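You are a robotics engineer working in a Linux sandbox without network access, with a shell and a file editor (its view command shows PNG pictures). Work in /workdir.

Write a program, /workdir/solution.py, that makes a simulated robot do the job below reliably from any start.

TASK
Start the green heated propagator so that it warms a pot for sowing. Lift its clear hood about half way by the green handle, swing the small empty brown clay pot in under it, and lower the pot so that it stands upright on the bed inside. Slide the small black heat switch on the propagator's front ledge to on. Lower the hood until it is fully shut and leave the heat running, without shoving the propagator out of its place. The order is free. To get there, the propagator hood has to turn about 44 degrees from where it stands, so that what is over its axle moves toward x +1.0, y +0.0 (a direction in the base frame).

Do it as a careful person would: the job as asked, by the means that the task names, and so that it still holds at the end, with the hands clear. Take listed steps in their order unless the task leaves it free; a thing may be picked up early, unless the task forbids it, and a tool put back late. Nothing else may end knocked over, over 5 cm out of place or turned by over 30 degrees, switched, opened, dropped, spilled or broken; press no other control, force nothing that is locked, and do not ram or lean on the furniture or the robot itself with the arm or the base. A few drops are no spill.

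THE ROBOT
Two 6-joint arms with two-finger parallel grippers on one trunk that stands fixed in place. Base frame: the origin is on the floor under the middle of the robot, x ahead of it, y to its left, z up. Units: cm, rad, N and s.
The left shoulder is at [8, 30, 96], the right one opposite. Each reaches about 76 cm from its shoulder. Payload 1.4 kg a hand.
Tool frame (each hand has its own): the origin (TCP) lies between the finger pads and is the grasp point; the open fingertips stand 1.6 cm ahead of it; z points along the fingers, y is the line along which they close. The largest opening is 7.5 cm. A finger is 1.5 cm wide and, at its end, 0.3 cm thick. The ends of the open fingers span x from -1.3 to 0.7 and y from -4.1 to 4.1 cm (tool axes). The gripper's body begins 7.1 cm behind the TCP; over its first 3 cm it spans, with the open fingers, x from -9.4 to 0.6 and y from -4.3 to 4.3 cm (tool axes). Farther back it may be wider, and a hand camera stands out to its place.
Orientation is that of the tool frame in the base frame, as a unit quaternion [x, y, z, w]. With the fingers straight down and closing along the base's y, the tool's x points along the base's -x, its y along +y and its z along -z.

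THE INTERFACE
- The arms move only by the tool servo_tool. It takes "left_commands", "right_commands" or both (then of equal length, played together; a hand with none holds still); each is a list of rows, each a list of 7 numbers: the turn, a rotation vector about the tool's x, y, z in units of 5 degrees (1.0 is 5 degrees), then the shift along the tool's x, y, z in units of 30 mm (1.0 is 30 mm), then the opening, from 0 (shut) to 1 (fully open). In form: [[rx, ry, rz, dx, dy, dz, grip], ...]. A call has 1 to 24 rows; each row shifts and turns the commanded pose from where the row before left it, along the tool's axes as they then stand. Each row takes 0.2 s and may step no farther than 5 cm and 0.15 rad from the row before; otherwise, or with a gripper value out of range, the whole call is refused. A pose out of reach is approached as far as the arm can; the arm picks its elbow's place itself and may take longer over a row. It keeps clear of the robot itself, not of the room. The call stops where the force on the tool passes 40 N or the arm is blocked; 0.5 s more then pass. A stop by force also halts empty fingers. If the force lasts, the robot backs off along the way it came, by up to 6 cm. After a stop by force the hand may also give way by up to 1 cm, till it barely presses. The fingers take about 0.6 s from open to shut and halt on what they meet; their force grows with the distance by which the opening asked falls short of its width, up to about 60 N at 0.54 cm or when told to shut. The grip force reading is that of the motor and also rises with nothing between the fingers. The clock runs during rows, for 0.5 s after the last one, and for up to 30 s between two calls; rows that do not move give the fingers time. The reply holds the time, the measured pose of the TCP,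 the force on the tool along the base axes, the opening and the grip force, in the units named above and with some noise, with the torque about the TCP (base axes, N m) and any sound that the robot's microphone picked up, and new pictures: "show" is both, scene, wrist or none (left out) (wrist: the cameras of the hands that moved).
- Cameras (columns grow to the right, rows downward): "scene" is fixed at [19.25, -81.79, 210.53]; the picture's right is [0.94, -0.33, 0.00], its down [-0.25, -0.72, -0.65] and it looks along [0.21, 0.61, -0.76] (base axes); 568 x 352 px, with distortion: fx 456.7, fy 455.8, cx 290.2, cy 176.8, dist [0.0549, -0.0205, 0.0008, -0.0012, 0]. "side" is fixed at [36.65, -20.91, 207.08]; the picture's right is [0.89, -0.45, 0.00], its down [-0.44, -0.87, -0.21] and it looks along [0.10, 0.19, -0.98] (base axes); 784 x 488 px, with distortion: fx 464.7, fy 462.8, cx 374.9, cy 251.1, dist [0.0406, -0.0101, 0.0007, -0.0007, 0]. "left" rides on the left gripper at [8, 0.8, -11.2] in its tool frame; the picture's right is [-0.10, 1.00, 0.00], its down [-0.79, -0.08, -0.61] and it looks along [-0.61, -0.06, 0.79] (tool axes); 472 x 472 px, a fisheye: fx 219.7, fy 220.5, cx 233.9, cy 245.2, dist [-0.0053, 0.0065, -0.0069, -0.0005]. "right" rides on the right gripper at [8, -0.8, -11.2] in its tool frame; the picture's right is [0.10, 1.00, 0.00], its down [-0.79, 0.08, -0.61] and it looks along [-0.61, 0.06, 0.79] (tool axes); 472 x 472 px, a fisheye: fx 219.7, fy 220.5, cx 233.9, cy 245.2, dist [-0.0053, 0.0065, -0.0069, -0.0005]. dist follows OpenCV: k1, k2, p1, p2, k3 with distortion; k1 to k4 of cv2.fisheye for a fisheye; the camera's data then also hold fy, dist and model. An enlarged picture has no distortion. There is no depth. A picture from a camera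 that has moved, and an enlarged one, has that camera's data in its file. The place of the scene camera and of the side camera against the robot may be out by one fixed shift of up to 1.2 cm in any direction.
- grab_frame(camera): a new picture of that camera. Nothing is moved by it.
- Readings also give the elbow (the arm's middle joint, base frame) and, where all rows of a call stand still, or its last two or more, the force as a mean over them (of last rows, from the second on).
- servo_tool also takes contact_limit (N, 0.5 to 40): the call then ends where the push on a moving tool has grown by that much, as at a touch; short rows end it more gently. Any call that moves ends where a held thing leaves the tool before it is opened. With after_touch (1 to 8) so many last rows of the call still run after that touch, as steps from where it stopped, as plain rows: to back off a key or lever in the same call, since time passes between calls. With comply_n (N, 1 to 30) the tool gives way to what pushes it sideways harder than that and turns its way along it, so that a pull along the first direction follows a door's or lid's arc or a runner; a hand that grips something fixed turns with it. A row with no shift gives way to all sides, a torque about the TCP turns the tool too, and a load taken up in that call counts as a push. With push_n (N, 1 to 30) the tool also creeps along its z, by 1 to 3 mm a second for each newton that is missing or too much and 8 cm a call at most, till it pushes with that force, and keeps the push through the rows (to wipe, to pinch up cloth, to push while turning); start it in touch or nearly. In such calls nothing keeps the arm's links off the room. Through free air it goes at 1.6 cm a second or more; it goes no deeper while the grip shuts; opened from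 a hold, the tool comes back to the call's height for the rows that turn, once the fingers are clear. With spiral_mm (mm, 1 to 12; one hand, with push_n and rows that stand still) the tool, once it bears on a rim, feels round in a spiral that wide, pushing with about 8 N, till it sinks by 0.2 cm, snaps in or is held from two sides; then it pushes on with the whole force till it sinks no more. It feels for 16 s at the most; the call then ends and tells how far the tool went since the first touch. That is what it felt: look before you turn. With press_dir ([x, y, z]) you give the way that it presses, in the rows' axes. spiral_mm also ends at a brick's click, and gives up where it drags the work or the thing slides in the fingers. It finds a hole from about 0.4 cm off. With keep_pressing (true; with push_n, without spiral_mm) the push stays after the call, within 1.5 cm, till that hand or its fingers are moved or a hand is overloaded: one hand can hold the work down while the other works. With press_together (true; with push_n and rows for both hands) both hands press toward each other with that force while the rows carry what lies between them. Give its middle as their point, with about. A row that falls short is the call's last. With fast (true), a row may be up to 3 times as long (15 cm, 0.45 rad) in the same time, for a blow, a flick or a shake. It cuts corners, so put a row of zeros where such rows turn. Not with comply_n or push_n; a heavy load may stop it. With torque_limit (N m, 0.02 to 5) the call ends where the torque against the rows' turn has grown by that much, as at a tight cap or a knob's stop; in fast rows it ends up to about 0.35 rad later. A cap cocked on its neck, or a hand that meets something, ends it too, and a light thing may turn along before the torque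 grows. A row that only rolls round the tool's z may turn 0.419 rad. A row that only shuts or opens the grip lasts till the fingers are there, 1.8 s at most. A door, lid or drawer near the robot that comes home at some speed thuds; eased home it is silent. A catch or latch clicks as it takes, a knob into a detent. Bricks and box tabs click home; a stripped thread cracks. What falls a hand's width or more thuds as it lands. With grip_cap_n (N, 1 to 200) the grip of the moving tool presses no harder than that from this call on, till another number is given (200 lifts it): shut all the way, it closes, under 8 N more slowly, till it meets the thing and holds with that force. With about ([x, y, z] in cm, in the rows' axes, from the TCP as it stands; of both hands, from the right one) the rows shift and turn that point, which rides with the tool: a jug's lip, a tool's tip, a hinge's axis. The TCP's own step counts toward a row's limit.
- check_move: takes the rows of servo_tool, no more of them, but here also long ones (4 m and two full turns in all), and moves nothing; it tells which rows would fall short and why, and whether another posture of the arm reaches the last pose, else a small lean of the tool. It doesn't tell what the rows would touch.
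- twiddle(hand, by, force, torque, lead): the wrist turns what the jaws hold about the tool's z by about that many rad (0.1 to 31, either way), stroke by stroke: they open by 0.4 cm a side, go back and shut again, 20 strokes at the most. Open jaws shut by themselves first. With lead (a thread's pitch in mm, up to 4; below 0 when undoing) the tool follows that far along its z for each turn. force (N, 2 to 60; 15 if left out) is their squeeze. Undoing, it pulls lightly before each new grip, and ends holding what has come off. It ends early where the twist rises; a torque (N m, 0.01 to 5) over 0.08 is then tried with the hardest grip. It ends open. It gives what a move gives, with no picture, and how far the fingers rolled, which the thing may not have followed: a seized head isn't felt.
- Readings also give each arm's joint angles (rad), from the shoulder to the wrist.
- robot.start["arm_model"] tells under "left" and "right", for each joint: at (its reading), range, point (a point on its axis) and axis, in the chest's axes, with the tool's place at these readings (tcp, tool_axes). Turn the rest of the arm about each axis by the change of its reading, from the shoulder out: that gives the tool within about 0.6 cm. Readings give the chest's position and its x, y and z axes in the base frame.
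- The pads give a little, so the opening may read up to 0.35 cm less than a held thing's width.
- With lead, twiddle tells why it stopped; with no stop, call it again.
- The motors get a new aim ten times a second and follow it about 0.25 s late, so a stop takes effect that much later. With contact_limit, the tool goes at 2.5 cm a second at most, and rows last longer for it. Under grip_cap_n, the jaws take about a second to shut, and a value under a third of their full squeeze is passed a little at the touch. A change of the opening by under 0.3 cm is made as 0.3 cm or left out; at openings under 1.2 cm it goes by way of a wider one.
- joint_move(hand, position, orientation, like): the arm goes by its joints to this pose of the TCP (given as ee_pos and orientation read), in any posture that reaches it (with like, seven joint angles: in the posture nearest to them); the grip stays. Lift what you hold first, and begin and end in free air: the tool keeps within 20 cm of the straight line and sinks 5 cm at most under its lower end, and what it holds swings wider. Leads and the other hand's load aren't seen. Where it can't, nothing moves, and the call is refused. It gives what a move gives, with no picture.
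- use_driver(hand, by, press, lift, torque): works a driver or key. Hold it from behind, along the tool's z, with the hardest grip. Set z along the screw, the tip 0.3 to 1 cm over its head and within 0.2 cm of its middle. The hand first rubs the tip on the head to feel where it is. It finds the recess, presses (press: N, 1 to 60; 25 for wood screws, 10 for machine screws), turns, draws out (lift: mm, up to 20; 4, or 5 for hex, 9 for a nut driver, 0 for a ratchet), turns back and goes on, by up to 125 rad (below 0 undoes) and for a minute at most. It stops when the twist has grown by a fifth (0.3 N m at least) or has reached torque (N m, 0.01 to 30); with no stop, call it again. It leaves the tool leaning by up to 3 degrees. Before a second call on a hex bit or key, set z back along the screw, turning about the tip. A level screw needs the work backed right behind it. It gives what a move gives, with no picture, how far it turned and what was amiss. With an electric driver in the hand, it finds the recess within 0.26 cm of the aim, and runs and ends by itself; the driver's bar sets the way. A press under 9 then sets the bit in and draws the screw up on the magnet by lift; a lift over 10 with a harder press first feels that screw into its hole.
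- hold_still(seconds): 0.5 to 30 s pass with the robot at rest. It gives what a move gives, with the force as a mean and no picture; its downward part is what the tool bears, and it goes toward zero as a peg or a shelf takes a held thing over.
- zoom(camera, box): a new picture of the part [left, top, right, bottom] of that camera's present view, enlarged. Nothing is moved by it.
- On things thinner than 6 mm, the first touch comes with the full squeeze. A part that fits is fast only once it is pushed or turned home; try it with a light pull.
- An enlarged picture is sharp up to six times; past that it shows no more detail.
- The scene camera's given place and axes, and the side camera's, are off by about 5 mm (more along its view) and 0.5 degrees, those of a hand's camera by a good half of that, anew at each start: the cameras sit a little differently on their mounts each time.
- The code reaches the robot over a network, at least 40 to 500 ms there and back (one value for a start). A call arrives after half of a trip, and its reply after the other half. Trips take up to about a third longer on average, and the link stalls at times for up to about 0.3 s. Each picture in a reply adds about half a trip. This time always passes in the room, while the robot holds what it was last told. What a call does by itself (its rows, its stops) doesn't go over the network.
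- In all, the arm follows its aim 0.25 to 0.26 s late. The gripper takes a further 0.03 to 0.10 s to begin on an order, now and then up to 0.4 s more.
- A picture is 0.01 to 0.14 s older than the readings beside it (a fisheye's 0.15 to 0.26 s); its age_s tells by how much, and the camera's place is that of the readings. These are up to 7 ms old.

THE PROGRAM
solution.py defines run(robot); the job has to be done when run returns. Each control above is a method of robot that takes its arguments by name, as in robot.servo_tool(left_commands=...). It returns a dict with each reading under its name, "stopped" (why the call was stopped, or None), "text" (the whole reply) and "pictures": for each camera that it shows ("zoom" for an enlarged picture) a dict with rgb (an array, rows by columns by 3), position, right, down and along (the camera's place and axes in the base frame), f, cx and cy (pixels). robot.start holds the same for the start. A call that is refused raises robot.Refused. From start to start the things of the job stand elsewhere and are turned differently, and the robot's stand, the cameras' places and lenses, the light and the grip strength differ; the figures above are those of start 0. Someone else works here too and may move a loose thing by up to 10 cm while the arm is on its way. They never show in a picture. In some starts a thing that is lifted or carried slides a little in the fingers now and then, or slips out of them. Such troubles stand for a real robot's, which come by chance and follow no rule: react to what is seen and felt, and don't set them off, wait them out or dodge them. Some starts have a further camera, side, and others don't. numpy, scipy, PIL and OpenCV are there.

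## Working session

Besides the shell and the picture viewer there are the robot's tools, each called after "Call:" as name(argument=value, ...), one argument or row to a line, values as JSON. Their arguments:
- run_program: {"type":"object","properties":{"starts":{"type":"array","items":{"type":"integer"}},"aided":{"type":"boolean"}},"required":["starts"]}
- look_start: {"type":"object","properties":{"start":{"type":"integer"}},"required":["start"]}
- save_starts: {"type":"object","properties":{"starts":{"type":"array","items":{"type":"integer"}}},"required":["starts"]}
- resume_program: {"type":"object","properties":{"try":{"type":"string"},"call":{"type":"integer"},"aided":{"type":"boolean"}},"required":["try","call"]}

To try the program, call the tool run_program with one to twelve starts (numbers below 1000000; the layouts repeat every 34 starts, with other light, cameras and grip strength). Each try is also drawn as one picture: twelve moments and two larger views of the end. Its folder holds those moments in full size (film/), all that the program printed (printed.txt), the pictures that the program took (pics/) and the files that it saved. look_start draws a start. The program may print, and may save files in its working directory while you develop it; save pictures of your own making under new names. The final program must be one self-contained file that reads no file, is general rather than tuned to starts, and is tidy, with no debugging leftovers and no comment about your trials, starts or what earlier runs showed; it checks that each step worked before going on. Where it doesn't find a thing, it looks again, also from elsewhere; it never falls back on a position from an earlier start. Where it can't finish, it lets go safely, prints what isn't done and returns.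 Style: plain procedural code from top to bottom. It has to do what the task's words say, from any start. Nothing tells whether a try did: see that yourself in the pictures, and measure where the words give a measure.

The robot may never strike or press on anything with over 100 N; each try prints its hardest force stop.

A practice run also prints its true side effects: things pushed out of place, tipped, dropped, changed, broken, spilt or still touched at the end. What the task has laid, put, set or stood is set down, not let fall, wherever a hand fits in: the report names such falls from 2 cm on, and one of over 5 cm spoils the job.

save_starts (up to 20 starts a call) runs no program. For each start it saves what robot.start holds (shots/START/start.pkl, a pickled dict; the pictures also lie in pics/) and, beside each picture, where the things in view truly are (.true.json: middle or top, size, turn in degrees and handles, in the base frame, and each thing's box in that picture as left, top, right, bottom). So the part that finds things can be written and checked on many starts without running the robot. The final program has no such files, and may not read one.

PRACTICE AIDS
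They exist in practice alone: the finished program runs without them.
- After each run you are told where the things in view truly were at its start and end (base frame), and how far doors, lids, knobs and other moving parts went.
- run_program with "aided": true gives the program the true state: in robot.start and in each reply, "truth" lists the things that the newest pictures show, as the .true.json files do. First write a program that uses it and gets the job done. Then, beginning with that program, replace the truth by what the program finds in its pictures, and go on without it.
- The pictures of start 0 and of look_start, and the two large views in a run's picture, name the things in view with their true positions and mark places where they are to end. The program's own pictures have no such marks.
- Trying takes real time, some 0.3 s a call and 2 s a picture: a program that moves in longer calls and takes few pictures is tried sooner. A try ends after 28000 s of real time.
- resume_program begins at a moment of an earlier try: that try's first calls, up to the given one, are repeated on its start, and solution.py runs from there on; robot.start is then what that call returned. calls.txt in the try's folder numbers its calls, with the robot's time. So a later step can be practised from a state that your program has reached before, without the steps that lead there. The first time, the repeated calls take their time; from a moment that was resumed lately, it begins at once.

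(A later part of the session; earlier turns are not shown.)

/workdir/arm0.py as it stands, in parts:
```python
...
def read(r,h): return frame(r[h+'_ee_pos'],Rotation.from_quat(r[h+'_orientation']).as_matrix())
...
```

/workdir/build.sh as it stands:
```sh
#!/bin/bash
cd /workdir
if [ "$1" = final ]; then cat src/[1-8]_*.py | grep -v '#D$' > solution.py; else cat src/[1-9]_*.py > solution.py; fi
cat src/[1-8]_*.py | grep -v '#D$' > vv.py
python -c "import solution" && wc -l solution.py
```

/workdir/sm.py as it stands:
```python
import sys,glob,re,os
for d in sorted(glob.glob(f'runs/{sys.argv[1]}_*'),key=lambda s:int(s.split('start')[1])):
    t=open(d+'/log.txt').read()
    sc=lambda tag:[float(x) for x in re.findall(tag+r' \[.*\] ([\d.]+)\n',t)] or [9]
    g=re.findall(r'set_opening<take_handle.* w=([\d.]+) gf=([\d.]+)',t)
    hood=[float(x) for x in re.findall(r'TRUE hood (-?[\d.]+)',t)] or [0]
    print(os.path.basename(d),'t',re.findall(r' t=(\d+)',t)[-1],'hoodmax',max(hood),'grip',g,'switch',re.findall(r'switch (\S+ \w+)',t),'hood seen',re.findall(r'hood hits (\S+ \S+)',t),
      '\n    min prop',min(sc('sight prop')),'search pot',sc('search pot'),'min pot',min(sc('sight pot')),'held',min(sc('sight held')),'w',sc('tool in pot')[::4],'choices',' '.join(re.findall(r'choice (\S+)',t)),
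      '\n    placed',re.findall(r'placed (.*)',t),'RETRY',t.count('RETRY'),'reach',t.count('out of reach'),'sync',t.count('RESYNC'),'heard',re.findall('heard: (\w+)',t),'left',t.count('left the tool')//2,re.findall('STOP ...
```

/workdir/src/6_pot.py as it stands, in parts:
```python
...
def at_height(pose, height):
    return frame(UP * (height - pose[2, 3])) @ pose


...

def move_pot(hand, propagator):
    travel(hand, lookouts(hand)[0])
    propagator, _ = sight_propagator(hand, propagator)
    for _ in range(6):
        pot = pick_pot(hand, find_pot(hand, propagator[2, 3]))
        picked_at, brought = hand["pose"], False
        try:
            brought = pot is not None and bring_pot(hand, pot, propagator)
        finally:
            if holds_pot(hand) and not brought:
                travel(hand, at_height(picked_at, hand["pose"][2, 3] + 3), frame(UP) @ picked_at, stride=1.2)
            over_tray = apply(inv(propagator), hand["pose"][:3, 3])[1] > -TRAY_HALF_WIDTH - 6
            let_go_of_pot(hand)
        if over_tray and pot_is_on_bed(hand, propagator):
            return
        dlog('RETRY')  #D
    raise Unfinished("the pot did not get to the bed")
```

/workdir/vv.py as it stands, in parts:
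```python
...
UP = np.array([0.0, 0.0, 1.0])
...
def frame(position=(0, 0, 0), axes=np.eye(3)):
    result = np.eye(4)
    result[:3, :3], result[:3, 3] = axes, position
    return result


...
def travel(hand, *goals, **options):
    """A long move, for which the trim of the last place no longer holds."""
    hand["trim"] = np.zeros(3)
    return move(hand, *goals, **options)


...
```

View /workdir/runs/016_start65/film.png

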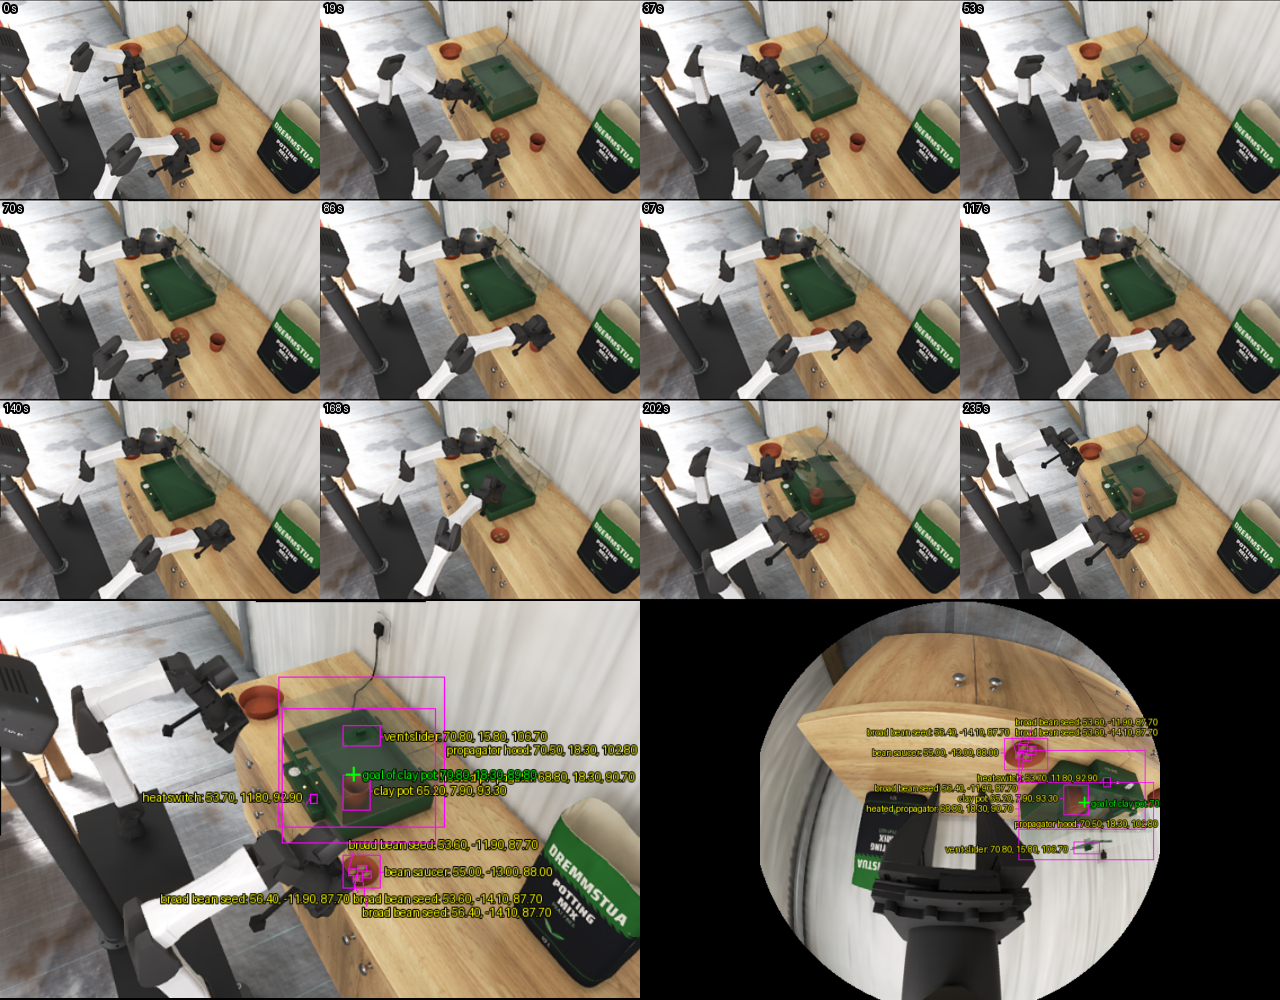

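```bash
cd /workdir && grep -n -B12 -A3 RETRY runs/016_start65/log.txt | cut -c1-190 | head -40; grep -B4 "64.31 -12.02" runs/016_start65/log.txt | cut -c1-200; grep -B2 -A2 " 0.39$" runs/016_start67/log.txt | cut -c1-200;  grep -B3 "hood hits" runs/016_start65/log.txt | cut -c1-200
```

```text
102-#65 t=103 r travel<carry_to<carry<bring_pot<move_pot at [ 65.09 -15.09  96.44] lag [-0.3  -0.22 -1.75] trim [0. 0. 0.] F=[ 5  0 -2] w=0.29 gf=50.1   
103-#66 pic right sight_held<carry<bring_pot<move_pot<do_j 
104-   sight held [ 64.31 -12.02  87.91] [-3.5 -1.6  9.5] 0.77
105-   sight held [ 64.35 -12.    87.89] [-3.5 -1.9 14.8] 0.77
106-   sight held [ 62.86 -12.56  88.18] [-5.1 17.7 32.6] 0.6
107-#67 t=109 r travel<move_pot<do_job at [ 69.24 -30.04  94.92] lag [ 0.83 -0.09  1.19] trim [0. 0. 0.] F=[11  0  6] w=0.29 gf=50.1   
108-#68 t=111 r travel<lower_until_it_stands<let_go_of_p at [ 69.36 -30.03  94.85] lag [ 0.95 -0.08  2.02] trim [0. 0. 0.] F=[6 0 3] w=0.29 gf=49.4   
109-#69 t=112 r travel<relax<let_go_of_pot<move_pot<do_j at [ 69.32 -30.03  94.95] lag [-0.04  0.    0.1 ] trim [0. 0. 0.] F=[2 0 1] w=0.29 gf=50.0   
110-#70 t=114 r set_opening<let_go_of_pot<move_pot<do_jo at [ 69.35 -30.03  94.96] lag [-0.01  0.    0.11] trim [0. 0. 0.] F=[2 0 0] w=1.58 gf=0.1   
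111-#71 t=116 r set_opening<let_go_of_pot<move_pot<do_jo at [ 69.33 -30.02  94.93] lag [-0.03  0.01  0.08] trim [0. 0. 0.] F=[2 0 1] w=3.19 gf=0.0   
112-#72 t=120 r let_go_of_pot<move_pot<do_job at [ 65.52 -29.99 100.97] lag [ 0.26  0.04 -0.87] trim [0. 0. 0.] F=[2 0 0] w=3.19 gf=0.1   
113-#73 t=122 r let_go_of_pot<move_pot<do_job at [ 60.77 -29.96 105.01] lag [ 0.39  0.09 -0.32] trim [0. 0. 0.] F=[5 0 2] w=3.19 gf=0.0   
114:RETRY
115-#74 t=125 r travel<find_pot<move_pot<do_job at [ 36.32 -29.04 110.1 ] lag [ 0.32 -0.04  0.1 ] trim [0. 0. 0.] F=[0 0 0] w=7.49 gf=0.1   
116-   mount [ 0.2  -0.16 -0.59] 0.84
117-#75 pic right find_pot<move_pot<do_job 
   check every row is in reach
   choice 0 22
#65 t=103 r travel<carry_to<carry<bring_pot<move_pot at [ 65.09 -15.09  96.44] lag [-0.3  -0.22 -1.75] trim [0. 0. 0.] F=[ 5  0 -2] w=0.29 gf=50.1   
#66 pic right sight_held<carry<bring_pot<move_pot<do_j 
   sight held [ 64.31 -12.02  87.91] [-3.5 -1.6  9.5] 0.77
   tool in pot [ 0.45 -3.    5.91] [ 3.5 40.9  1.3] 0.86
#76 pic right sight_propagator<bring_pot<move_pot<do_j 
   sight prop [56.74 24.51 89.9 ] [ 1.7 -2.3 -0.7] 0.39
#77 t=91 r travel<sight_propagator<bring_pot<move_p at [ 55.71   0.21 106.62] lag [-0.17 -0.13 -1.73] trim [0. 0. 0.] F=[6 3 1] w=0.86 gf=50.8   
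#78 pic right sight_propagator<bring_pot<move_pot<do_j 
#134 t=226 l travel<find_hood<lower_hood<do_job at [ 46.39  17.83 102.91] lag [-0.04 -0.13  0.18] trim [0. 0. 0.] F=[-2  1  1] w=4.01 gf=0.1   
#135 pic left sight_propagator<find_hood<lower_hood<do 
   sight prop [55.01 17.53 89.18] [-5.4 -3.6 -0.3] 0.87
   hood hits 46.02 0.0
```

```bash
cd /workdir && python - <<'E'
p='src/6_pot.py';s=open(p).read()
a='''                travel(hand, at_height(picked_at, hand["pose"][2, 3] + 3), frame(UP) @ picked_at, stride=1.2)
'''
assert a in s
s=s.replace(a,'''                overhead = at_height(picked_at, hand["pose"][2, 3] + 3)
                travel(hand, overhead, frame(UP * 4) @ picked_at, stride=1.2)
''')
a='''def move_pot(hand, propagator):
'''
s=s.replace(a,a+'''    """Stand the pot on the bed. One that slides in the fingers is set back and taken anew."""
''')
open(p,'w').write(s.rstrip('\n')+'\n')
import glob
for p in sorted(glob.glob('src/[1-8]_*.py')):
    s=open(p).read().strip('\n')+'\n'
    open(p,'w').write(s if '1_' in p else '\n\n'+s)
E
./build.sh
```

```text
909 solution.py
```

Call:
run_program(
  starts=[71,73,74,76,1002,1003,1007,1011,1015,1019,1020,1024],
)

```text
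start 71: the program ran to its end; ended at 153 s after 112 calls; force stops 0; side effects: none; picture: runs/017_start71/film.png
truly, at the start (base frame, cm): propagator hood middle [70.7, 23.0, 102.8], turned to -0.0 degrees (shut 0.0, open 100.0); clay pot middle [67.4, -34.2, 90.5], turned -111.0 degrees; propagator bed top [71.0, 23.0, 89.8], turned 0.0 degrees; heat switch middle [54.0, 17.5, 92.9], slid to 0.0 (shut 0.0, open 1.4); broad bean seed middle [53.6, -9.1, 87.7], turned -13.0 degrees; broad bean seed middle [56.4, -9.1, 87.7], turned 2.0 degrees; bean saucer middle [55.0, -8.0, 88.0], turned 0.0 degrees; broad bean seed middle [53.6, -6.9, 87.7], turned 3.0 degrees; broad bean seed middle [56.4, -6.9, 87.7], turned -12.0 degrees; heated propagator middle [69.0, 23.0, 90.7], turned 0.0 degrees; vent slider middle [71.0, 20.5, 106.7], slid to 0.0 (shut 0.0, open 4.8); top chest drawer middle [69.3, 55.0, 74.4], slid to 0.0 (shut 0.0, open 44.5); soaking saucer middle [59.0, 68.0, 89.0], turned 0.0 degrees; right store cupboard door middle [50.7, -42.7, 49.0], turned to 0.0 degrees (shut 0.0, open 108.0)
truly, at the end (base frame, cm): propagator hood middle [70.7, 23.1, 102.8], turned to -0.0 degrees (shut 0.0, open 100.0); clay pot middle [63.9, 10.6, 93.3], turned -86.0 degrees; propagator bed top [70.9, 23.0, 89.8], turned 0.0 degrees; heat switch middle [53.9, 16.2, 92.9], slid to 1.4 (shut 0.0, open 1.4); broad bean seed middle [53.6, -9.1, 87.7], turned -13.0 degrees; broad bean seed middle [53.6, -6.9, 87.7], turned 3.0 degrees; bean saucer middle [55.0, -8.0, 88.0], turned 0.0 degrees; broad bean seed middle [56.4, -9.1, 87.7], turned 2.0 degrees; vent slider middle [70.9, 20.5, 106.7], slid to 0.0 (shut 0.0, open 4.8); broad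 bean seed middle [56.4, -6.9, 87.7], turned -12.0 degrees; heated propagator middle [68.9, 23.1, 90.7], turned 0.0 degrees
truly, parts that move: propagator hood turns from 0 (shut) to 100 (open) degrees: -0 at the start, -0 to 46.5 on the way, -0 at the end; heat switch slides from 0 (shut) to 14 (open) mm: 0 at the start, 0 to 14 on the way, 14 at the end; vent slider slides from 0 (shut) to 48 (open) mm: 0 at the start, 0 to 0 on the way, 0 at the end; top chest drawer slides from 0 (shut) to 445 (open) mm: 0 at the start, 0 to 0 on the way, 0 at the end; right store cupboard door turns from 0 (shut) to 108 (open) degrees: 0 at the start, 0 to 0 on the way, 0 at the end

start 73: the program ran to its end; ended at 170 s after 113 calls; force stops 0; side effects: none; picture: runs/017_start73/film.png
truly, at the start (base frame, cm): propagator hood middle [70.7, 23.0, 102.8], turned to -0.0 degrees (shut 0.0, open 100.0); clay pot middle [50.8, -33.7, 90.5], turned -152.0 degrees; propagator bed top [71.0, 23.0, 89.8], turned 0.0 degrees; heat switch middle [54.0, 17.5, 92.9], slid to 0.0 (shut 0.0, open 1.4); heated propagator middle [69.0, 23.0, 90.7], turned 0.0 degrees; broad bean seed middle [53.6, -9.1, 87.7], turned -13.0 degrees; broad bean seed middle [53.6, -6.9, 87.7], turned 3.0 degrees; bean saucer middle [55.0, -8.0, 88.0], turned 0.0 degrees; broad bean seed middle [56.4, -9.1, 87.7], turned 2.0 degrees; broad bean seed middle [56.4, -6.9, 87.7], turned -12.0 degrees; vent slider middle [71.0, 20.5, 106.7], slid to 0.0 (shut 0.0, open 4.8); top chest drawer middle [69.3, 55.0, 74.4], slid to 0.0 (shut 0.0, open 44.5); soaking saucer middle [59.0, 68.0, 89.0], turned 0.0 degrees
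truly, at the end (base frame, cm): propagator hood middle [70.4, 23.1, 102.8], turned to -0.0 degrees (shut 0.0, open 100.0); clay pot middle [64.4, 10.3, 93.3], turned -130.0 degrees; propagator bed top [70.6, 23.0, 89.8], turned 0.0 degrees; heat switch middle [53.6, 16.2, 92.9], slid to 1.4 (shut 0.0, open 1.4); broad bean seed middle [53.6, -9.1, 87.7], turned -13.0 degrees; broad bean seed middle [53.6, -6.9, 87.7], turned 3.0 degrees; bean saucer middle [55.0, -8.0, 88.0], turned 0.0 degrees; broad bean seed middle [56.4, -9.1, 87.7], turned 2.0 degrees; vent slider middle [70.6, 20.5, 106.7], slid to 0.0 (shut 0.0, open 4.8); broad bean seed middle [56.4, -6.9, 87.7], turned -12.0 degrees; heated propagator middle [68.6, 23.0, 90.7], turned 0.0 degrees
truly, parts that move: propagator hood turns from 0 (shut) to 100 (open) degrees: -0 at the start, -0 to 46.2 on the way, -0 at the end; heat switch slides from 0 (shut) to 14 (open) mm: 0 at the start, 0 to 14 on the way, 14 at the end; vent slider slides from 0 (shut) to 48 (open) mm: 0 at the start, 0 to 0 on the way, 0 at the end; top chest drawer slides from 0 (shut) to 445 (open) mm: 0 at the start, 0 to 0 on the way, 0 at the end; right store cupboard door turns from 0 (shut) to 108 (open) degrees: 0 at the start, 0 to 0 on the way, 0 at the end

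start 74: the program ran to its end; ended at 167 s after 118 calls; force stops 0; side effects: none; picture: runs/017_start74/film.png
truly, at the start (base frame, cm): propagator hood middle [70.7, 23.0, 102.8], turned to -0.0 degrees (shut 0.0, open 100.0); clay pot middle [57.3, -32.4, 90.5], turned -9.0 degrees; propagator bed top [71.0, 23.0, 89.8], turned 0.0 degrees; heat switch middle [54.0, 17.5, 92.9], slid to 0.0 (shut 0.0, open 1.4); broad bean seed middle [53.6, -9.1, 87.7], turned -13.0 degrees; broad bean seed middle [56.4, -9.1, 87.7], turned 2.0 degrees; bean saucer middle [55.0, -8.0, 88.0], turned 0.0 degrees; broad bean seed middle [53.6, -6.9, 87.7], turned 3.0 degrees; broad bean seed middle [56.4, -6.9, 87.7], turned -12.0 degrees; heated propagator middle [69.0, 23.0, 90.7], turned 0.0 degrees; vent slider middle [71.0, 20.5, 106.7], slid to 0.0 (shut 0.0, open 4.8); top chest drawer middle [69.3, 55.0, 74.4], slid to 0.0 (shut 0.0, open 44.5); soaking saucer middle [59.0, 68.0, 89.0], turned 0.0 degrees; right store cupboard door middle [50.7, -42.7, 49.0], turned to 0.0 degrees (shut 0.0, open 108.0)
truly, at the end (base frame, cm): propagator hood middle [70.5, 23.1, 102.8], turned to -0.0 degrees (shut 0.0, open 100.0); clay pot middle [66.0, 10.9, 93.3], turned 8.0 degrees; propagator bed top [70.7, 23.1, 89.8], turned 0.0 degrees; heat switch middle [53.7, 16.3, 92.9], slid to 1.4 (shut 0.0, open 1.4); broad bean seed middle [53.6, -9.1, 87.7], turned -13.0 degrees; broad bean seed middle [53.6, -6.9, 87.7], turned 3.0 degrees; bean saucer middle [55.0, -8.0, 88.0], turned 0.0 degrees; broad bean seed middle [56.4, -9.1, 87.7], turned 2.0 degrees; vent slider middle [70.7, 20.6, 106.7], slid to 0.0 (shut 0.0, open 4.8); broad bean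 seed middle [56.4, -6.9, 87.7], turned -12.0 degrees; heated propagator middle [68.7, 23.1, 90.7], turned 0.0 degrees
truly, parts that move: propagator hood turns from 0 (shut) to 100 (open) degrees: -0 at the start, -0 to 47 on the way, -0 at the end; heat switch slides from 0 (shut) to 14 (open) mm: 0 at the start, 0 to 14 on the way, 14 at the end; vent slider slides from 0 (shut) to 48 (open) mm: 0 at the start, 0 to 0 on the way, 0 at the end; top chest drawer slides from 0 (shut) to 445 (open) mm: 0 at the start, 0 to 0 on the way, 0 at the end; right store cupboard door turns from 0 (shut) to 108 (open) degrees: 0 at the start, 0 to 0 on the way, 0 at the end

start 76: the program ran to its end; ended at 161 s after 113 calls; force stops 0; side effects: none; picture: runs/017_start76/film.png
truly, at the start (base frame, cm): propagator hood middle [70.7, 18.0, 102.8], turned to -0.0 degrees (shut 0.0, open 100.0); clay pot middle [63.3, -47.3, 90.5], turned 147.0 degrees; propagator bed top [71.0, 18.0, 89.8], turned 0.0 degrees; heat switch middle [54.0, 12.5, 92.9], slid to 0.0 (shut 0.0, open 1.4); broad bean seed middle [53.6, -14.1, 87.7], turned -13.0 degrees; broad bean seed middle [53.6, -11.9, 87.7], turned 3.0 degrees; bean saucer middle [55.0, -13.0, 88.0], turned 0.0 degrees; broad bean seed middle [56.4, -14.1, 87.7], turned 2.0 degrees; broad bean seed middle [56.4, -11.9, 87.7], turned -12.0 degrees; heated propagator middle [69.0, 18.0, 90.7], turned 0.0 degrees; soaking saucer middle [59.0, 63.0, 89.0], turned 0.0 degrees; top chest drawer middle [69.3, 50.0, 74.4], slid to 0.0 (shut 0.0, open 44.5); vent slider middle [71.0, 15.5, 106.7], slid to 0.0 (shut 0.0, open 4.8); right store cupboard door middle [50.7, -47.7, 49.0], turned to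 0.0 degrees (shut 0.0, open 108.0)
truly, at the end (base frame, cm): propagator hood middle [70.8, 18.1, 102.8], turned to -0.0 degrees (shut 0.0, open 100.0); clay pot middle [66.3, 7.4, 93.3], turned -172.0 degrees; propagator bed top [71.1, 18.0, 89.8], turned 0.0 degrees; heat switch middle [54.1, 11.1, 92.9], slid to 1.4 (shut 0.0, open 1.4); broad bean seed middle [53.6, -14.1, 87.7], turned -13.0 degrees; broad bean seed middle [53.6, -11.9, 87.7], turned 3.0 degrees; bean saucer middle [55.0, -13.0, 88.0], turned 0.0 degrees; broad bean seed middle [56.4, -14.1, 87.7], turned 2.0 degrees; broad bean seed middle [56.4, -11.9, 87.7], turned -12.0 degrees; vent slider middle [71.1, 15.5, 106.7], slid to 0.0 (shut 0.0, open 4.8); heated propagator middle [69.1, 18.0, 90.7], turned 0.0 degrees
truly, parts that move: propagator hood turns from 0 (shut) to 100 (open) degrees: -0 at the start, -0 to 46.2 on the way, -0 at the end; heat switch slides from 0 (shut) to 14 (open) mm: 0 at the start, 0 to 14 on the way, 14 at the end; top chest drawer slides from 0 (shut) to 445 (open) mm: 0 at the start, 0 to 0 on the way, 0 at the end; vent slider slides from 0 (shut) to 48 (open) mm: 0 at the start, 0 to 0 on the way, 0 at the end; right store cupboard door turns from 0 (shut) to 108 (open) degrees: 0 at the start, 0 to 0 on the way, 0 at the end

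start 1002: the program ran to its end; ended at 155 s after 113 calls; force stops 0; side effects: none; picture: runs/017_start1002/film.png
truly, at the start (base frame, cm): propagator hood middle [70.7, 28.0, 102.8], turned to -0.0 degrees (shut 0.0, open 100.0); clay pot middle [53.3, -28.6, 90.5], turned 147.0 degrees; propagator bed top [71.0, 28.0, 89.8], turned 0.0 degrees; heat switch middle [54.0, 22.5, 92.9], slid to 0.0 (shut 0.0, open 1.4); broad bean seed middle [53.6, -4.1, 87.7], turned -13.0 degrees; broad bean seed middle [56.4, -4.1, 87.7], turned 2.0 degrees; bean saucer middle [55.0, -3.0, 88.0], turned 0.0 degrees; broad bean seed middle [53.6, -1.9, 87.7], turned 3.0 degrees; broad bean seed middle [56.4, -1.9, 87.7], turned -12.0 degrees; heated propagator middle [69.0, 28.0, 90.7], turned 0.0 degrees; right store cupboard door middle [50.7, -37.7, 49.0], turned to 0.0 degrees (shut 0.0, open 108.0); vent slider middle [71.0, 25.5, 106.7], slid to 0.0 (shut 0.0, open 4.8)
truly, at the end (base frame, cm): propagator hood middle [70.3, 28.1, 102.8], turned to -0.0 degrees (shut 0.0, open 100.0); clay pot middle [63.2, 14.1, 93.3], turned 164.0 degrees; propagator bed top [70.5, 28.0, 89.8], turned 0.0 degrees; heat switch middle [53.5, 21.2, 92.9], slid to 1.4 (shut 0.0, open 1.4); vent slider middle [70.5, 25.5, 106.7], slid to 0.0 (shut 0.0, open 4.8); broad bean seed middle [53.6, -4.1, 87.7], turned -13.0 degrees; broad bean seed middle [56.4, -4.1, 87.7], turned 2.0 degrees; bean saucer middle [55.0, -3.0, 88.0], turned 0.0 degrees; broad bean seed middle [53.6, -1.9, 87.7], turned 3.0 degrees; heated propagator middle [68.5, 28.0, 90.7], turned 0.0 degrees; broad bean seed middle [56.4, -1.9, 87.7], turned -12.0 degrees
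truly, parts that move: propagator hood turns from 0 (shut) to 100 (open) degrees: -0 at the start, -0 to 45.7 on the way, -0 at the end; heat switch slides from 0 (shut) to 14 (open) mm: 0 at the start, 0 to 14 on the way, 14 at the end; right store cupboard door turns from 0 (shut) to 108 (open) degrees: 0 at the start, 0 to 0 on the way, 0 at the end; vent slider slides from 0 (shut) to 48 (open) mm: 0 at the start, 0 to 0 on the way, 0 at the end; top chest drawer slides from 0 (shut) to 445 (open) mm: 0 at the start, 0 to 0 on the way, 0 at the end

start 1003: the program ran to its end; ended at 137 s after 117 calls; force stops 0; side effects: none; picture: runs/017_start1003/film.png
truly, at the start (base frame, cm): propagator hood middle [70.7, 23.0, 102.8], turned to -0.0 degrees (shut 0.0, open 100.0); clay pot middle [65.3, -21.5, 90.5], turned 36.0 degrees; propagator bed top [71.0, 23.0, 89.8], turned 0.0 degrees; heat switch middle [54.0, 17.5, 92.9], slid to 0.0 (shut 0.0, open 1.4); broad bean seed middle [53.6, -9.1, 87.7], turned -13.0 degrees; broad bean seed middle [56.4, -9.1, 87.7], turned 2.0 degrees; bean saucer middle [55.0, -8.0, 88.0], turned 0.0 degrees; broad bean seed middle [53.6, -6.9, 87.7], turned 3.0 degrees; broad bean seed middle [56.4, -6.9, 87.7], turned -12.0 degrees; heated propagator middle [69.0, 23.0, 90.7], turned 0.0 degrees; vent slider middle [71.0, 20.5, 106.7], slid to 0.0 (shut 0.0, open 4.8); top chest drawer middle [69.3, 55.0, 74.4], slid to 0.0 (shut 0.0, open 44.5); soaking saucer middle [59.0, 68.0, 89.0], turned 0.0 degrees; right store cupboard door middle [50.7, -42.7, 49.0], turned to 0.0 degrees (shut 0.0, open 108.0)
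truly, at the end (base frame, cm): propagator hood middle [70.4, 23.1, 102.8], turned to -0.0 degrees (shut 0.0, open 100.0); clay pot middle [62.9, 11.4, 93.3], turned 55.0 degrees; propagator bed top [70.7, 23.0, 89.8], turned 0.0 degrees; heat switch middle [53.6, 16.2, 92.9], slid to 1.4 (shut 0.0, open 1.4); broad bean seed middle [53.6, -9.1, 87.7], turned -13.0 degrees; vent slider middle [70.6, 20.5, 106.7], slid to 0.0 (shut 0.0, open 4.8); broad bean seed middle [53.6, -6.9, 87.7], turned 3.0 degrees; bean saucer middle [55.0, -8.0, 88.0], turned 0.0 degrees; broad bean seed middle [56.4, -9.1, 87.7], turned 2.0 degrees; broad bean seed middle [56.4, -6.9, 87.7], turned -12.0 degrees; heated propagator middle [68.7, 23.0, 90.7], turned 0.0 degrees
truly, parts that move: propagator hood turns from 0 (shut) to 100 (open) degrees: -0 at the start, -0 to 46.1 on the way, -0 at the end; heat switch slides from 0 (shut) to 14 (open) mm: 0 at the start, 0 to 14 on the way, 14 at the end; vent slider slides from 0 (shut) to 48 (open) mm: 0 at the start, 0 to 0 on the way, 0 at the end; top chest drawer slides from 0 (shut) to 445 (open) mm: 0 at the start, 0 to 0 on the way, 0 at the end; right store cupboard door turns from 0 (shut) to 108 (open) degrees: 0 at the start, 0 to 0 on the way, 0 at the end

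start 1007: the program ran to its end; ended at 144 s after 115 calls; force stops 0; side effects: none; picture: runs/017_start1007/film.png
truly, at the start (base frame, cm): propagator hood middle [70.7, 18.0, 102.8], turned to -0.0 degrees (shut 0.0, open 100.0); clay pot middle [64.5, -33.7, 90.5], turned 47.0 degrees; propagator bed top [71.0, 18.0, 89.8], turned 0.0 degrees; heat switch middle [54.0, 12.5, 92.9], slid to 0.0 (shut 0.0, open 1.4); broad bean seed middle [53.6, -14.1, 87.7], turned -13.0 degrees; broad bean seed middle [53.6, -11.9, 87.7], turned 3.0 degrees; bean saucer middle [55.0, -13.0, 88.0], turned 0.0 degrees; broad bean seed middle [56.4, -14.1, 87.7], turned 2.0 degrees; broad bean seed middle [56.4, -11.9, 87.7], turned -12.0 degrees; heated propagator middle [69.0, 18.0, 90.7], turned 0.0 degrees; soaking saucer middle [59.0, 63.0, 89.0], turned 0.0 degrees; top chest drawer middle [69.3, 50.0, 74.4], slid to 0.0 (shut 0.0, open 44.5); vent slider middle [71.0, 15.5, 106.7], slid to 0.0 (shut 0.0, open 4.8); right store cupboard door middle [50.7, -47.7, 49.0], turned to 0.0 degrees (shut 0.0, open 108.0)
truly, at the end (base frame, cm): propagator hood middle [70.4, 18.2, 102.8], turned to -0.0 degrees (shut 0.0, open 100.0); clay pot middle [64.5, 6.7, 93.3], turned 80.0 degrees; propagator bed top [70.6, 18.1, 89.8], turned -1.0 degrees; heat switch middle [53.6, 11.4, 92.9], slid to 1.4 (shut 0.0, open 1.4); broad bean seed middle [53.6, -14.1, 87.7], turned -13.0 degrees; broad bean seed middle [53.6, -11.9, 87.7], turned 3.0 degrees; bean saucer middle [55.0, -13.0, 88.0], turned 0.0 degrees; broad bean seed middle [56.4, -14.1, 87.7], turned 2.0 degrees; broad bean seed middle [56.4, -11.9, 87.7], turned -12.0 degrees; vent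 slider middle [70.6, 15.6, 106.7], slid to 0.0 (shut 0.0, open 4.8); heated propagator middle [68.6, 18.2, 90.7], turned -1.0 degrees
truly, parts that move: propagator hood turns from 0 (shut) to 100 (open) degrees: -0 at the start, -0 to 46.5 on the way, -0 at the end; heat switch slides from 0 (shut) to 14 (open) mm: 0 at the start, 0 to 14 on the way, 14 at the end; top chest drawer slides from 0 (shut) to 445 (open) mm: 0 at the start, 0 to 0 on the way, 0 at the end; vent slider slides from 0 (shut) to 48 (open) mm: 0 at the start, 0 to 0 on the way, 0 at the end; right store cupboard door turns from 0 (shut) to 108 (open) degrees: 0 at the start, 0 to 0 on the way, 0 at the end

start 1011: the program ran to its end; ended at 136 s after 115 calls; force stops 0; side effects: none; picture: runs/017_start1011/film.png
truly, at the start (base frame, cm): propagator hood middle [70.7, 23.0, 102.8], turned to -0.0 degrees (shut 0.0, open 100.0); clay pot middle [54.1, -35.4, 90.5], turned 156.0 degrees; heat switch middle [54.0, 17.5, 92.9], slid to 0.0 (shut 0.0, open 1.4); broad bean seed middle [53.6, -9.1, 87.7], turned -13.0 degrees; broad bean seed middle [56.4, -9.1, 87.7], turned 2.0 degrees; bean saucer middle [55.0, -8.0, 88.0], turned 0.0 degrees; broad bean seed middle [53.6, -6.9, 87.7], turned 3.0 degrees; broad bean seed middle [56.4, -6.9, 87.7], turned -12.0 degrees; heated propagator middle [69.0, 23.0, 90.7], turned 0.0 degrees; vent slider middle [71.0, 20.5, 106.7], slid to 0.0 (shut 0.0, open 4.8); top chest drawer middle [69.3, 55.0, 74.4], slid to 0.0 (shut 0.0, open 44.5); soaking saucer middle [59.0, 68.0, 89.0], turned 0.0 degrees; right store cupboard door middle [50.7, -42.7, 49.0], turned to 0.0 degrees (shut 0.0, open 108.0)
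truly, at the end (base frame, cm): propagator hood middle [70.5, 23.1, 102.8], turned to -0.0 degrees (shut 0.0, open 100.0); clay pot middle [64.3, 10.7, 93.3], turned 179.0 degrees; propagator bed top [70.8, 23.1, 89.8], turned 0.0 degrees; heat switch middle [53.7, 16.2, 92.9], slid to 1.4 (shut 0.0, open 1.4); broad bean seed middle [53.6, -9.1, 87.7], turned -13.0 degrees; broad bean seed middle [53.6, -6.9, 87.7], turned 3.0 degrees; bean saucer middle [55.0, -8.0, 88.0], turned 0.0 degrees; broad bean seed middle [56.4, -9.1, 87.7], turned 2.0 degrees; vent slider middle [70.8, 20.6, 106.7], slid to 0.0 (shut 0.0, open 4.8); broad bean seed middle [56.4, -6.9, 87.7], turned -12.0 degrees; heated propagator middle [68.8, 23.1, 90.7], turned 0.0 degrees
truly, parts that move: propagator hood turns from 0 (shut) to 100 (open) degrees: -0 at the start, -0 to 46.1 on the way, -0 at the end; heat switch slides from 0 (shut) to 14 (open) mm: 0 at the start, 0 to 14 on the way, 14 at the end; vent slider slides from 0 (shut) to 48 (open) mm: 0 at the start, 0 to 0 on the way, 0 at the end; top chest drawer slides from 0 (shut) to 445 (open) mm: 0 at the start, 0 to 0 on the way, 0 at the end; right store cupboard door turns from 0 (shut) to 108 (open) degrees: 0 at the start, 0 to 0 on the way, 0 at the end

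start 1015: the program ran to its end; ended at 187 s after 115 calls; force stops 0; side effects: none; picture: runs/017_start1015/film.png
truly, at the start (base frame, cm): propagator hood middle [70.7, 18.0, 102.8], turned to -0.0 degrees (shut 0.0, open 100.0); clay pot middle [53.9, -37.1, 90.5], turned 140.0 degrees; propagator bed top [71.0, 18.0, 89.8], turned 0.0 degrees; heat switch middle [54.0, 12.5, 92.9], slid to 0.0 (shut 0.0, open 1.4); broad bean seed middle [53.6, -14.1, 87.7], turned -13.0 degrees; broad bean seed middle [53.6, -11.9, 87.7], turned 3.0 degrees; bean saucer middle [55.0, -13.0, 88.0], turned 0.0 degrees; broad bean seed middle [56.4, -14.1, 87.7], turned 2.0 degrees; broad bean seed middle [56.4, -11.9, 87.7], turned -12.0 degrees; heated propagator middle [69.0, 18.0, 90.7], turned 0.0 degrees; soaking saucer middle [59.0, 63.0, 89.0], turned 0.0 degrees; top chest drawer middle [69.3, 50.0, 74.4], slid to 0.0 (shut 0.0, open 44.5); vent slider middle [71.0, 15.5, 106.7], slid to 0.0 (shut 0.0, open 4.8); right store cupboard door middle [50.7, -47.7, 49.0], turned to 0.0 degrees (shut 0.0, open 108.0)
truly, at the end (base frame, cm): propagator hood middle [70.6, 18.1, 102.8], turned to -0.0 degrees (shut 0.0, open 100.0); clay pot middle [67.5, 7.0, 93.3], turned 153.0 degrees; propagator bed top [70.9, 18.1, 89.8], turned 0.0 degrees; heat switch middle [53.8, 11.3, 92.9], slid to 1.4 (shut 0.0, open 1.4); broad bean seed middle [53.6, -14.1, 87.7], turned -13.0 degrees; broad bean seed middle [53.6, -11.9, 87.7], turned 3.0 degrees; bean saucer middle [55.0, -13.0, 88.0], turned 0.0 degrees; broad bean seed middle [56.4, -14.1, 87.7], turned 2.0 degrees; broad bean seed middle [56.4, -11.9, 87.7], turned -12.0 degrees; vent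 slider middle [70.9, 15.6, 106.7], slid to 0.0 (shut 0.0, open 4.8); heated propagator middle [68.9, 18.1, 90.7], turned 0.0 degrees
truly, parts that move: propagator hood turns from 0 (shut) to 100 (open) degrees: -0 at the start, -0 to 46.5 on the way, -0 at the end; heat switch slides from 0 (shut) to 14 (open) mm: 0 at the start, 0 to 14 on the way, 14 at the end; top chest drawer slides from 0 (shut) to 445 (open) mm: 0 at the start, 0 to 0 on the way, 0 at the end; vent slider slides from 0 (shut) to 48 (open) mm: 0 at the start, 0 to 0 on the way, 0 at the end; right store cupboard door turns from 0 (shut) to 108 (open) degrees: 0 at the start, 0 to 0 on the way, 0 at the end

start 1019: the program ran to its end; ended at 141 s after 118 calls; force stops 0; side effects: none; picture: runs/017_start1019/film.png
truly, at the start (base frame, cm): propagator hood middle [70.7, 23.0, 102.8], turned to -0.0 degrees (shut 0.0, open 100.0); clay pot middle [65.1, -44.2, 90.5], turned 140.0 degrees; propagator bed top [71.0, 23.0, 89.8], turned 0.0 degrees; heat switch middle [54.0, 17.5, 92.9], slid to 0.0 (shut 0.0, open 1.4); broad bean seed middle [53.6, -9.1, 87.7], turned -13.0 degrees; broad bean seed middle [56.4, -9.1, 87.7], turned 2.0 degrees; bean saucer middle [55.0, -8.0, 88.0], turned 0.0 degrees; broad bean seed middle [53.6, -6.9, 87.7], turned 3.0 degrees; broad bean seed middle [56.4, -6.9, 87.7], turned -12.0 degrees; heated propagator middle [69.0, 23.0, 90.7], turned 0.0 degrees; vent slider middle [71.0, 20.5, 106.7], slid to 0.0 (shut 0.0, open 4.8); top chest drawer middle [69.3, 55.0, 74.4], slid to 0.0 (shut 0.0, open 44.5); soaking saucer middle [59.0, 68.0, 89.0], turned 0.0 degrees; right store cupboard door middle [50.7, -42.7,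 49.0], turned to 0.0 degrees (shut 0.0, open 108.0)
truly, at the end (base frame, cm): propagator hood middle [70.5, 23.1, 102.8], turned to -0.0 degrees (shut 0.0, open 100.0); clay pot middle [63.6, 9.7, 93.3], turned 171.0 degrees; propagator bed top [70.8, 23.1, 89.8], turned 0.0 degrees; heat switch middle [53.7, 16.3, 92.9], slid to 1.4 (shut 0.0, open 1.4); broad bean seed middle [53.6, -9.1, 87.7], turned -13.0 degrees; broad bean seed middle [53.6, -6.9, 87.7], turned 3.0 degrees; bean saucer middle [55.0, -8.0, 88.0], turned 0.0 degrees; broad bean seed middle [56.4, -9.1, 87.7], turned 2.0 degrees; vent slider middle [70.8, 20.6, 106.7], slid to 0.0 (shut 0.0, open 4.8); broad bean seed middle [56.4, -6.9, 87.7], turned -12.0 degrees; heated propagator middle [68.8, 23.1, 90.7], turned 0.0 degrees
truly, parts that move: propagator hood turns from 0 (shut) to 100 (open) degrees: -0 at the start, -0 to 46.7 on the way, -0 at the end; heat switch slides from 0 (shut) to 14 (open) mm: 0 at the start, 0 to 14 on the way, 14 at the end; vent slider slides from 0 (shut) to 48 (open) mm: 0 at the start, 0 to 0 on the way, 0 at the end; top chest drawer slides from 0 (shut) to 445 (open) mm: 0 at the start, 0 to 0 on the way, 0 at the end; right store cupboard door turns from 0 (shut) to 108 (open) degrees: 0 at the start, 0 to 0 on the way, 0 at the end

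start 1020: the program ran to its end; ended at 134 s after 111 calls; force stops 0; side effects: none; picture: runs/017_start1020/film.png
truly, at the start (base frame, cm): propagator hood middle [70.7, 23.0, 102.8], turned to -0.0 degrees (shut 0.0, open 100.0); clay pot middle [57.4, -34.0, 90.5], turned 144.0 degrees; propagator bed top [71.0, 23.0, 89.8], turned 0.0 degrees; heat switch middle [54.0, 17.5, 92.9], slid to 0.0 (shut 0.0, open 1.4); broad bean seed middle [53.6, -9.1, 87.7], turned -13.0 degrees; broad bean seed middle [56.4, -9.1, 87.7], turned 2.0 degrees; bean saucer middle [55.0, -8.0, 88.0], turned 0.0 degrees; broad bean seed middle [53.6, -6.9, 87.7], turned 3.0 degrees; broad bean seed middle [56.4, -6.9, 87.7], turned -12.0 degrees; heated propagator middle [69.0, 23.0, 90.7], turned 0.0 degrees; vent slider middle [71.0, 20.5, 106.7], slid to 0.0 (shut 0.0, open 4.8); top chest drawer middle [69.3, 55.0, 74.4], slid to 0.0 (shut 0.0, open 44.5); soaking saucer middle [59.0, 68.0, 89.0], turned 0.0 degrees; right store cupboard door middle [50.7, -42.7, 49.0], turned to 0.0 degrees (shut 0.0, open 108.0)
truly, at the end (base frame, cm): propagator hood middle [70.7, 23.1, 102.8], turned to -0.0 degrees (shut 0.0, open 100.0); clay pot middle [65.0, 10.9, 93.3], turned 167.0 degrees; propagator bed top [71.0, 23.1, 89.8], turned 0.0 degrees; heat switch middle [54.0, 16.2, 92.9], slid to 1.4 (shut 0.0, open 1.4); broad bean seed middle [53.6, -9.1, 87.7], turned -13.0 degrees; broad bean seed middle [53.6, -6.9, 87.7], turned 3.0 degrees; bean saucer middle [55.0, -8.0, 88.0], turned 0.0 degrees; broad bean seed middle [56.4, -9.1, 87.7], turned 2.0 degrees; vent slider middle [71.0, 20.6, 106.7], slid to 0.0 (shut 0.0, open 4.8); broad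 bean seed middle [56.4, -6.9, 87.7], turned -12.0 degrees; heated propagator middle [69.0, 23.1, 90.7], turned 0.0 degrees
truly, parts that move: propagator hood turns from 0 (shut) to 100 (open) degrees: -0 at the start, -0 to 46.3 on the way, -0 at the end; heat switch slides from 0 (shut) to 14 (open) mm: 0 at the start, 0 to 14 on the way, 14 at the end; vent slider slides from 0 (shut) to 48 (open) mm: 0 at the start, 0 to 0 on the way, 0 at the end; top chest drawer slides from 0 (shut) to 445 (open) mm: 0 at the start, 0 to 0 on the way, 0 at the end; right store cupboard door turns from 0 (shut) to 108 (open) degrees: 0 at the start, 0 to 0 on the way, 0 at the end

start 1024: the program ran to its end; ended at 141 s after 113 calls; force stops 0; side effects: none; picture: runs/017_start1024/film.png
truly, at the start (base frame, cm): propagator hood middle [70.7, 23.0, 102.8], turned to -0.0 degrees (shut 0.0, open 100.0); clay pot middle [54.3, -37.1, 90.5], turned -134.0 degrees; propagator bed top [71.0, 23.0, 89.8], turned 0.0 degrees; heat switch middle [54.0, 17.5, 92.9], slid to 0.0 (shut 0.0, open 1.4); broad bean seed middle [53.6, -9.1, 87.7], turned -13.0 degrees; broad bean seed middle [56.4, -9.1, 87.7], turned 2.0 degrees; bean saucer middle [55.0, -8.0, 88.0], turned 0.0 degrees; broad bean seed middle [53.6, -6.9, 87.7], turned 3.0 degrees; broad bean seed middle [56.4, -6.9, 87.7], turned -12.0 degrees; heated propagator middle [69.0, 23.0, 90.7], turned 0.0 degrees; vent slider middle [71.0, 20.5, 106.7], slid to 0.0 (shut 0.0, open 4.8); top chest drawer middle [69.3, 55.0, 74.4], slid to 0.0 (shut 0.0, open 44.5); soaking saucer middle [59.0, 68.0, 89.0], turned 0.0 degrees; right store cupboard door middle [50.7, -42.7, 49.0], turned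 to 0.0 degrees (shut 0.0, open 108.0)
truly, at the end (base frame, cm): propagator hood middle [70.7, 23.1, 102.8], turned to -0.0 degrees (shut 0.0, open 100.0); clay pot middle [62.7, 9.6, 93.3], turned -97.0 degrees; propagator bed top [71.0, 23.0, 89.8], turned 0.0 degrees; heat switch middle [54.0, 16.1, 92.9], slid to 1.4 (shut 0.0, open 1.4); broad bean seed middle [53.6, -9.1, 87.7], turned -13.0 degrees; broad bean seed middle [53.6, -6.9, 87.7], turned 3.0 degrees; bean saucer middle [55.0, -8.0, 88.0], turned 0.0 degrees; broad bean seed middle [56.4, -9.1, 87.7], turned 2.0 degrees; vent slider middle [71.0, 20.5, 106.7], slid to 0.0 (shut 0.0, open 4.8); broad bean seed middle [56.4, -6.9, 87.7], turned -12.0 degrees; heated propagator middle [69.0, 23.0, 90.7], turned 0.0 degrees
truly, parts that move: propagator hood turns from 0 (shut) to 100 (open) degrees: -0 at the start, -0 to 46 on the way, -0 at the end; heat switch slides from 0 (shut) to 14 (open) mm: 0 at the start, 0 to 14 on the way, 14 at the end; vent slider slides from 0 (shut) to 48 (open) mm: 0 at the start, 0 to 0 on the way, 0 at the end; top chest drawer slides from 0 (shut) to 445 (open) mm: 0 at the start, 0 to 0 on the way, 0 at the end; right store cupboard door turns from 0 (shut) to 108 (open) degrees: 0 at the start, 0 to 0 on the way, 0 at the end
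```

```bash
cd /workdir && python sm.py 017 2>/dev/null | cut -c1-200
```

```text
017_start71 t 153 hoodmax 0 grip [('0.95', '21.3')] switch ['0.23 False', '1.53 True', '1.58 True'] hood seen ['105.99 0.0'] 
    min prop 0.63 search pot [0.83] min pot 0.96 held 0.9 w [0.78, 0.75] choices 40 0 2 10 2 8 20 14 12 
    placed ['[  8.16 -12.43   2.8 ] [ 0.8 -0.3 -0. ] 0.81'] RETRY 0 reach 0 sync 0 heard [] left 0 []
017_start73 t 170 hoodmax 0 grip [('0.96', '37.0')] switch ['0.18 False', '1.53 True', '1.63 True'] hood seen ['102.42 0.0'] 
    min prop 0.65 search pot [0.92] min pot 0.92 held 0.92 w [0.88, 0.88] choices 40 0 2 8 0 8 18 12 12 
    placed ['[  8.48 -13.08   2.95] [ 0.4 -1.  -0.5] 0.83'] RETRY 0 reach 0 sync 0 heard [] left 0 []
017_start74 t 166 hoodmax 0 grip [('0.94', '20.7')] switch ['0.05 False', '1.55 True', '1.55 True'] hood seen ['108.55 0.0'] 
    min prop 0.58 search pot [0.9] min pot 0.93 held 0.91 w [0.86, 0.86] choices 40 0 0 8 0 9 20 14 12 
    placed ['[  9.95 -12.65   2.94] [ 0.4 -0.9 -0.7] 0.93'] RETRY 0 reach 0 sync 0 heard [] left 0 []
017_start76 t 161 hoodmax 0 grip [('0.94', '20.5')] switch ['0.03 False', '1.5 True', '1.55 True'] hood seen ['96.3 0.0'] 
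    min prop 0.66 search pot [0.91] min pot 0.91 held 0.92 w [0.91, 0.91] choices 40 0 0 4 0 10 16 10 8 
    placed ['[  9.57 -11.2    3.12] [ 0.7  0.  -0.3] 0.89'] RETRY 0 reach 0 sync 0 heard [] left 0 []
017_start1002 t 155 hoodmax 0 grip [('0.94', '28.5')] switch ['0.08 False', '1.55 True', '1.55 True'] hood seen ['100.36 0.0'] 
    min prop 0.72 search pot [0.87] min pot 0.94 held 0.92 w [0.8, 0.8] choices 40 0 4 12 4 7 22 16 14 
    placed ['[  7.48 -14.16   2.85] [ 1.2 -1.6  0.6] 0.86'] RETRY 0 reach 0 sync 0 heard [] left 0 []
017_start1003 t 137 hoodmax 0 grip [('0.94', '21.2')] switch ['0.05 False', '1.5 True', '1.55 True'] hood seen ['101.04 0.0'] 
    min prop 0.68 search pot [0.88] min pot 0.94 held 0.93 w [0.65, 0.65] choices 40 0 4 10 2 9 22 16 14 
    placed ['[  7.02 -11.89   2.87] [ 0.7 -1.1 -0. ] 0.8'] RETRY 0 reach 0 sync 0 heard [] left 0 []
017_start1007 t 143 hoodmax 0 grip [('0.94', '16.2')] switch ['0.1 False', '1.53 True', '1.55 True'] hood seen ['94.42 0.0'] 
    min prop 0.72 search pot [0.86] min pot 0.91 held 0.91 w [0.91, 0.9] choices 40 0 2 8 0 9 20 12 10 
    placed ['[  8.78 -11.73   2.89] [ 0.8 -0.2 -0.1] 0.87'] RETRY 0 reach 0 sync 0 heard [] left 0 []
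017_start1011 t 136 hoodmax 0 grip [('0.95', '26.8')] switch ['0.2 False', '1.6 True', '1.53 True'] hood seen ['99.93 0.0'] 
    min prop 0.53 search pot [0.93] min pot 0.94 held 0.92 w [0.87, 0.87] choices 40 0 2 8 0 8 20 12 12 
    placed ['[  8.49 -12.58   2.86] [ 0.6 -0.2 -0.3] 0.77'] RETRY 0 reach 0 sync 0 heard [] left 0 []
017_start1015 t 186 hoodmax 0 grip [('0.94', '18.0')] switch ['0.18 False', '1.5 True', '1.53 True'] hood seen ['103.65 0.0'] 
    min prop 0.74 search pot [0.85] min pot 0.93 held 0.83 w [0.81, 0.75] choices 40 0 0 6 0 10 22 14 12 
    placed ['[ 11.14 -11.56   3.13] [ 0.6 -0.1 -0.4] 0.91'] RETRY 0 reach 0 sync 0 heard [] left 0 []
017_start1019 t 141 hoodmax 0 grip [('0.96', '17.9')] switch ['0.15 False', '1.6 True', '1.6 True'] hood seen ['103.14 0.0'] 
    min prop 0.65 search pot [0.59, 0.87] min pot 0.95 held 0.88 w [0.72, 0.72] choices 40 0 4 10 2 7 20 12 10 
    placed ['[  7.72 -13.64   2.93] [ 1.1 -1.3 -1. ] 0.82'] RETRY 0 reach 0 sync 0 heard [] left 0 []
017_start1020 t 134 hoodmax 0 grip [('0.96', '20.6')] switch ['0.15 False', '1.5 True', '1.5 True'] hood seen ['106.01 0.0'] 
    min prop 0.71 search pot [0.9] min pot 0.91 held 0.89 w [0.78, 0.75] choices 40 0 0 8 0 9 22 16 12 
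    placed ['[  8.77 -12.44   2.95] [ 0.9 -1.  -0.5] 0.76'] RETRY 0 reach 0 sync 0 heard [] left 0 []
017_start1024 t 141 hoodmax 0 grip [('0.94', '19.0')] switch ['0.03 False', '1.5 True', '1.55 True'] hood seen ['93.66 0.0'] 
    min prop 0.66 search pot [0.93] min pot 0.95 held 0.92 w [0.89, 0.86] choices 40 0 4 10 2 7 20 12 10 
    placed ['[  6.46 -13.77   2.97] [ 0.9 -2.2 -1.1] 0.78'] RETRY 0 reach 0 sync 0 heard [] left 0 []
```

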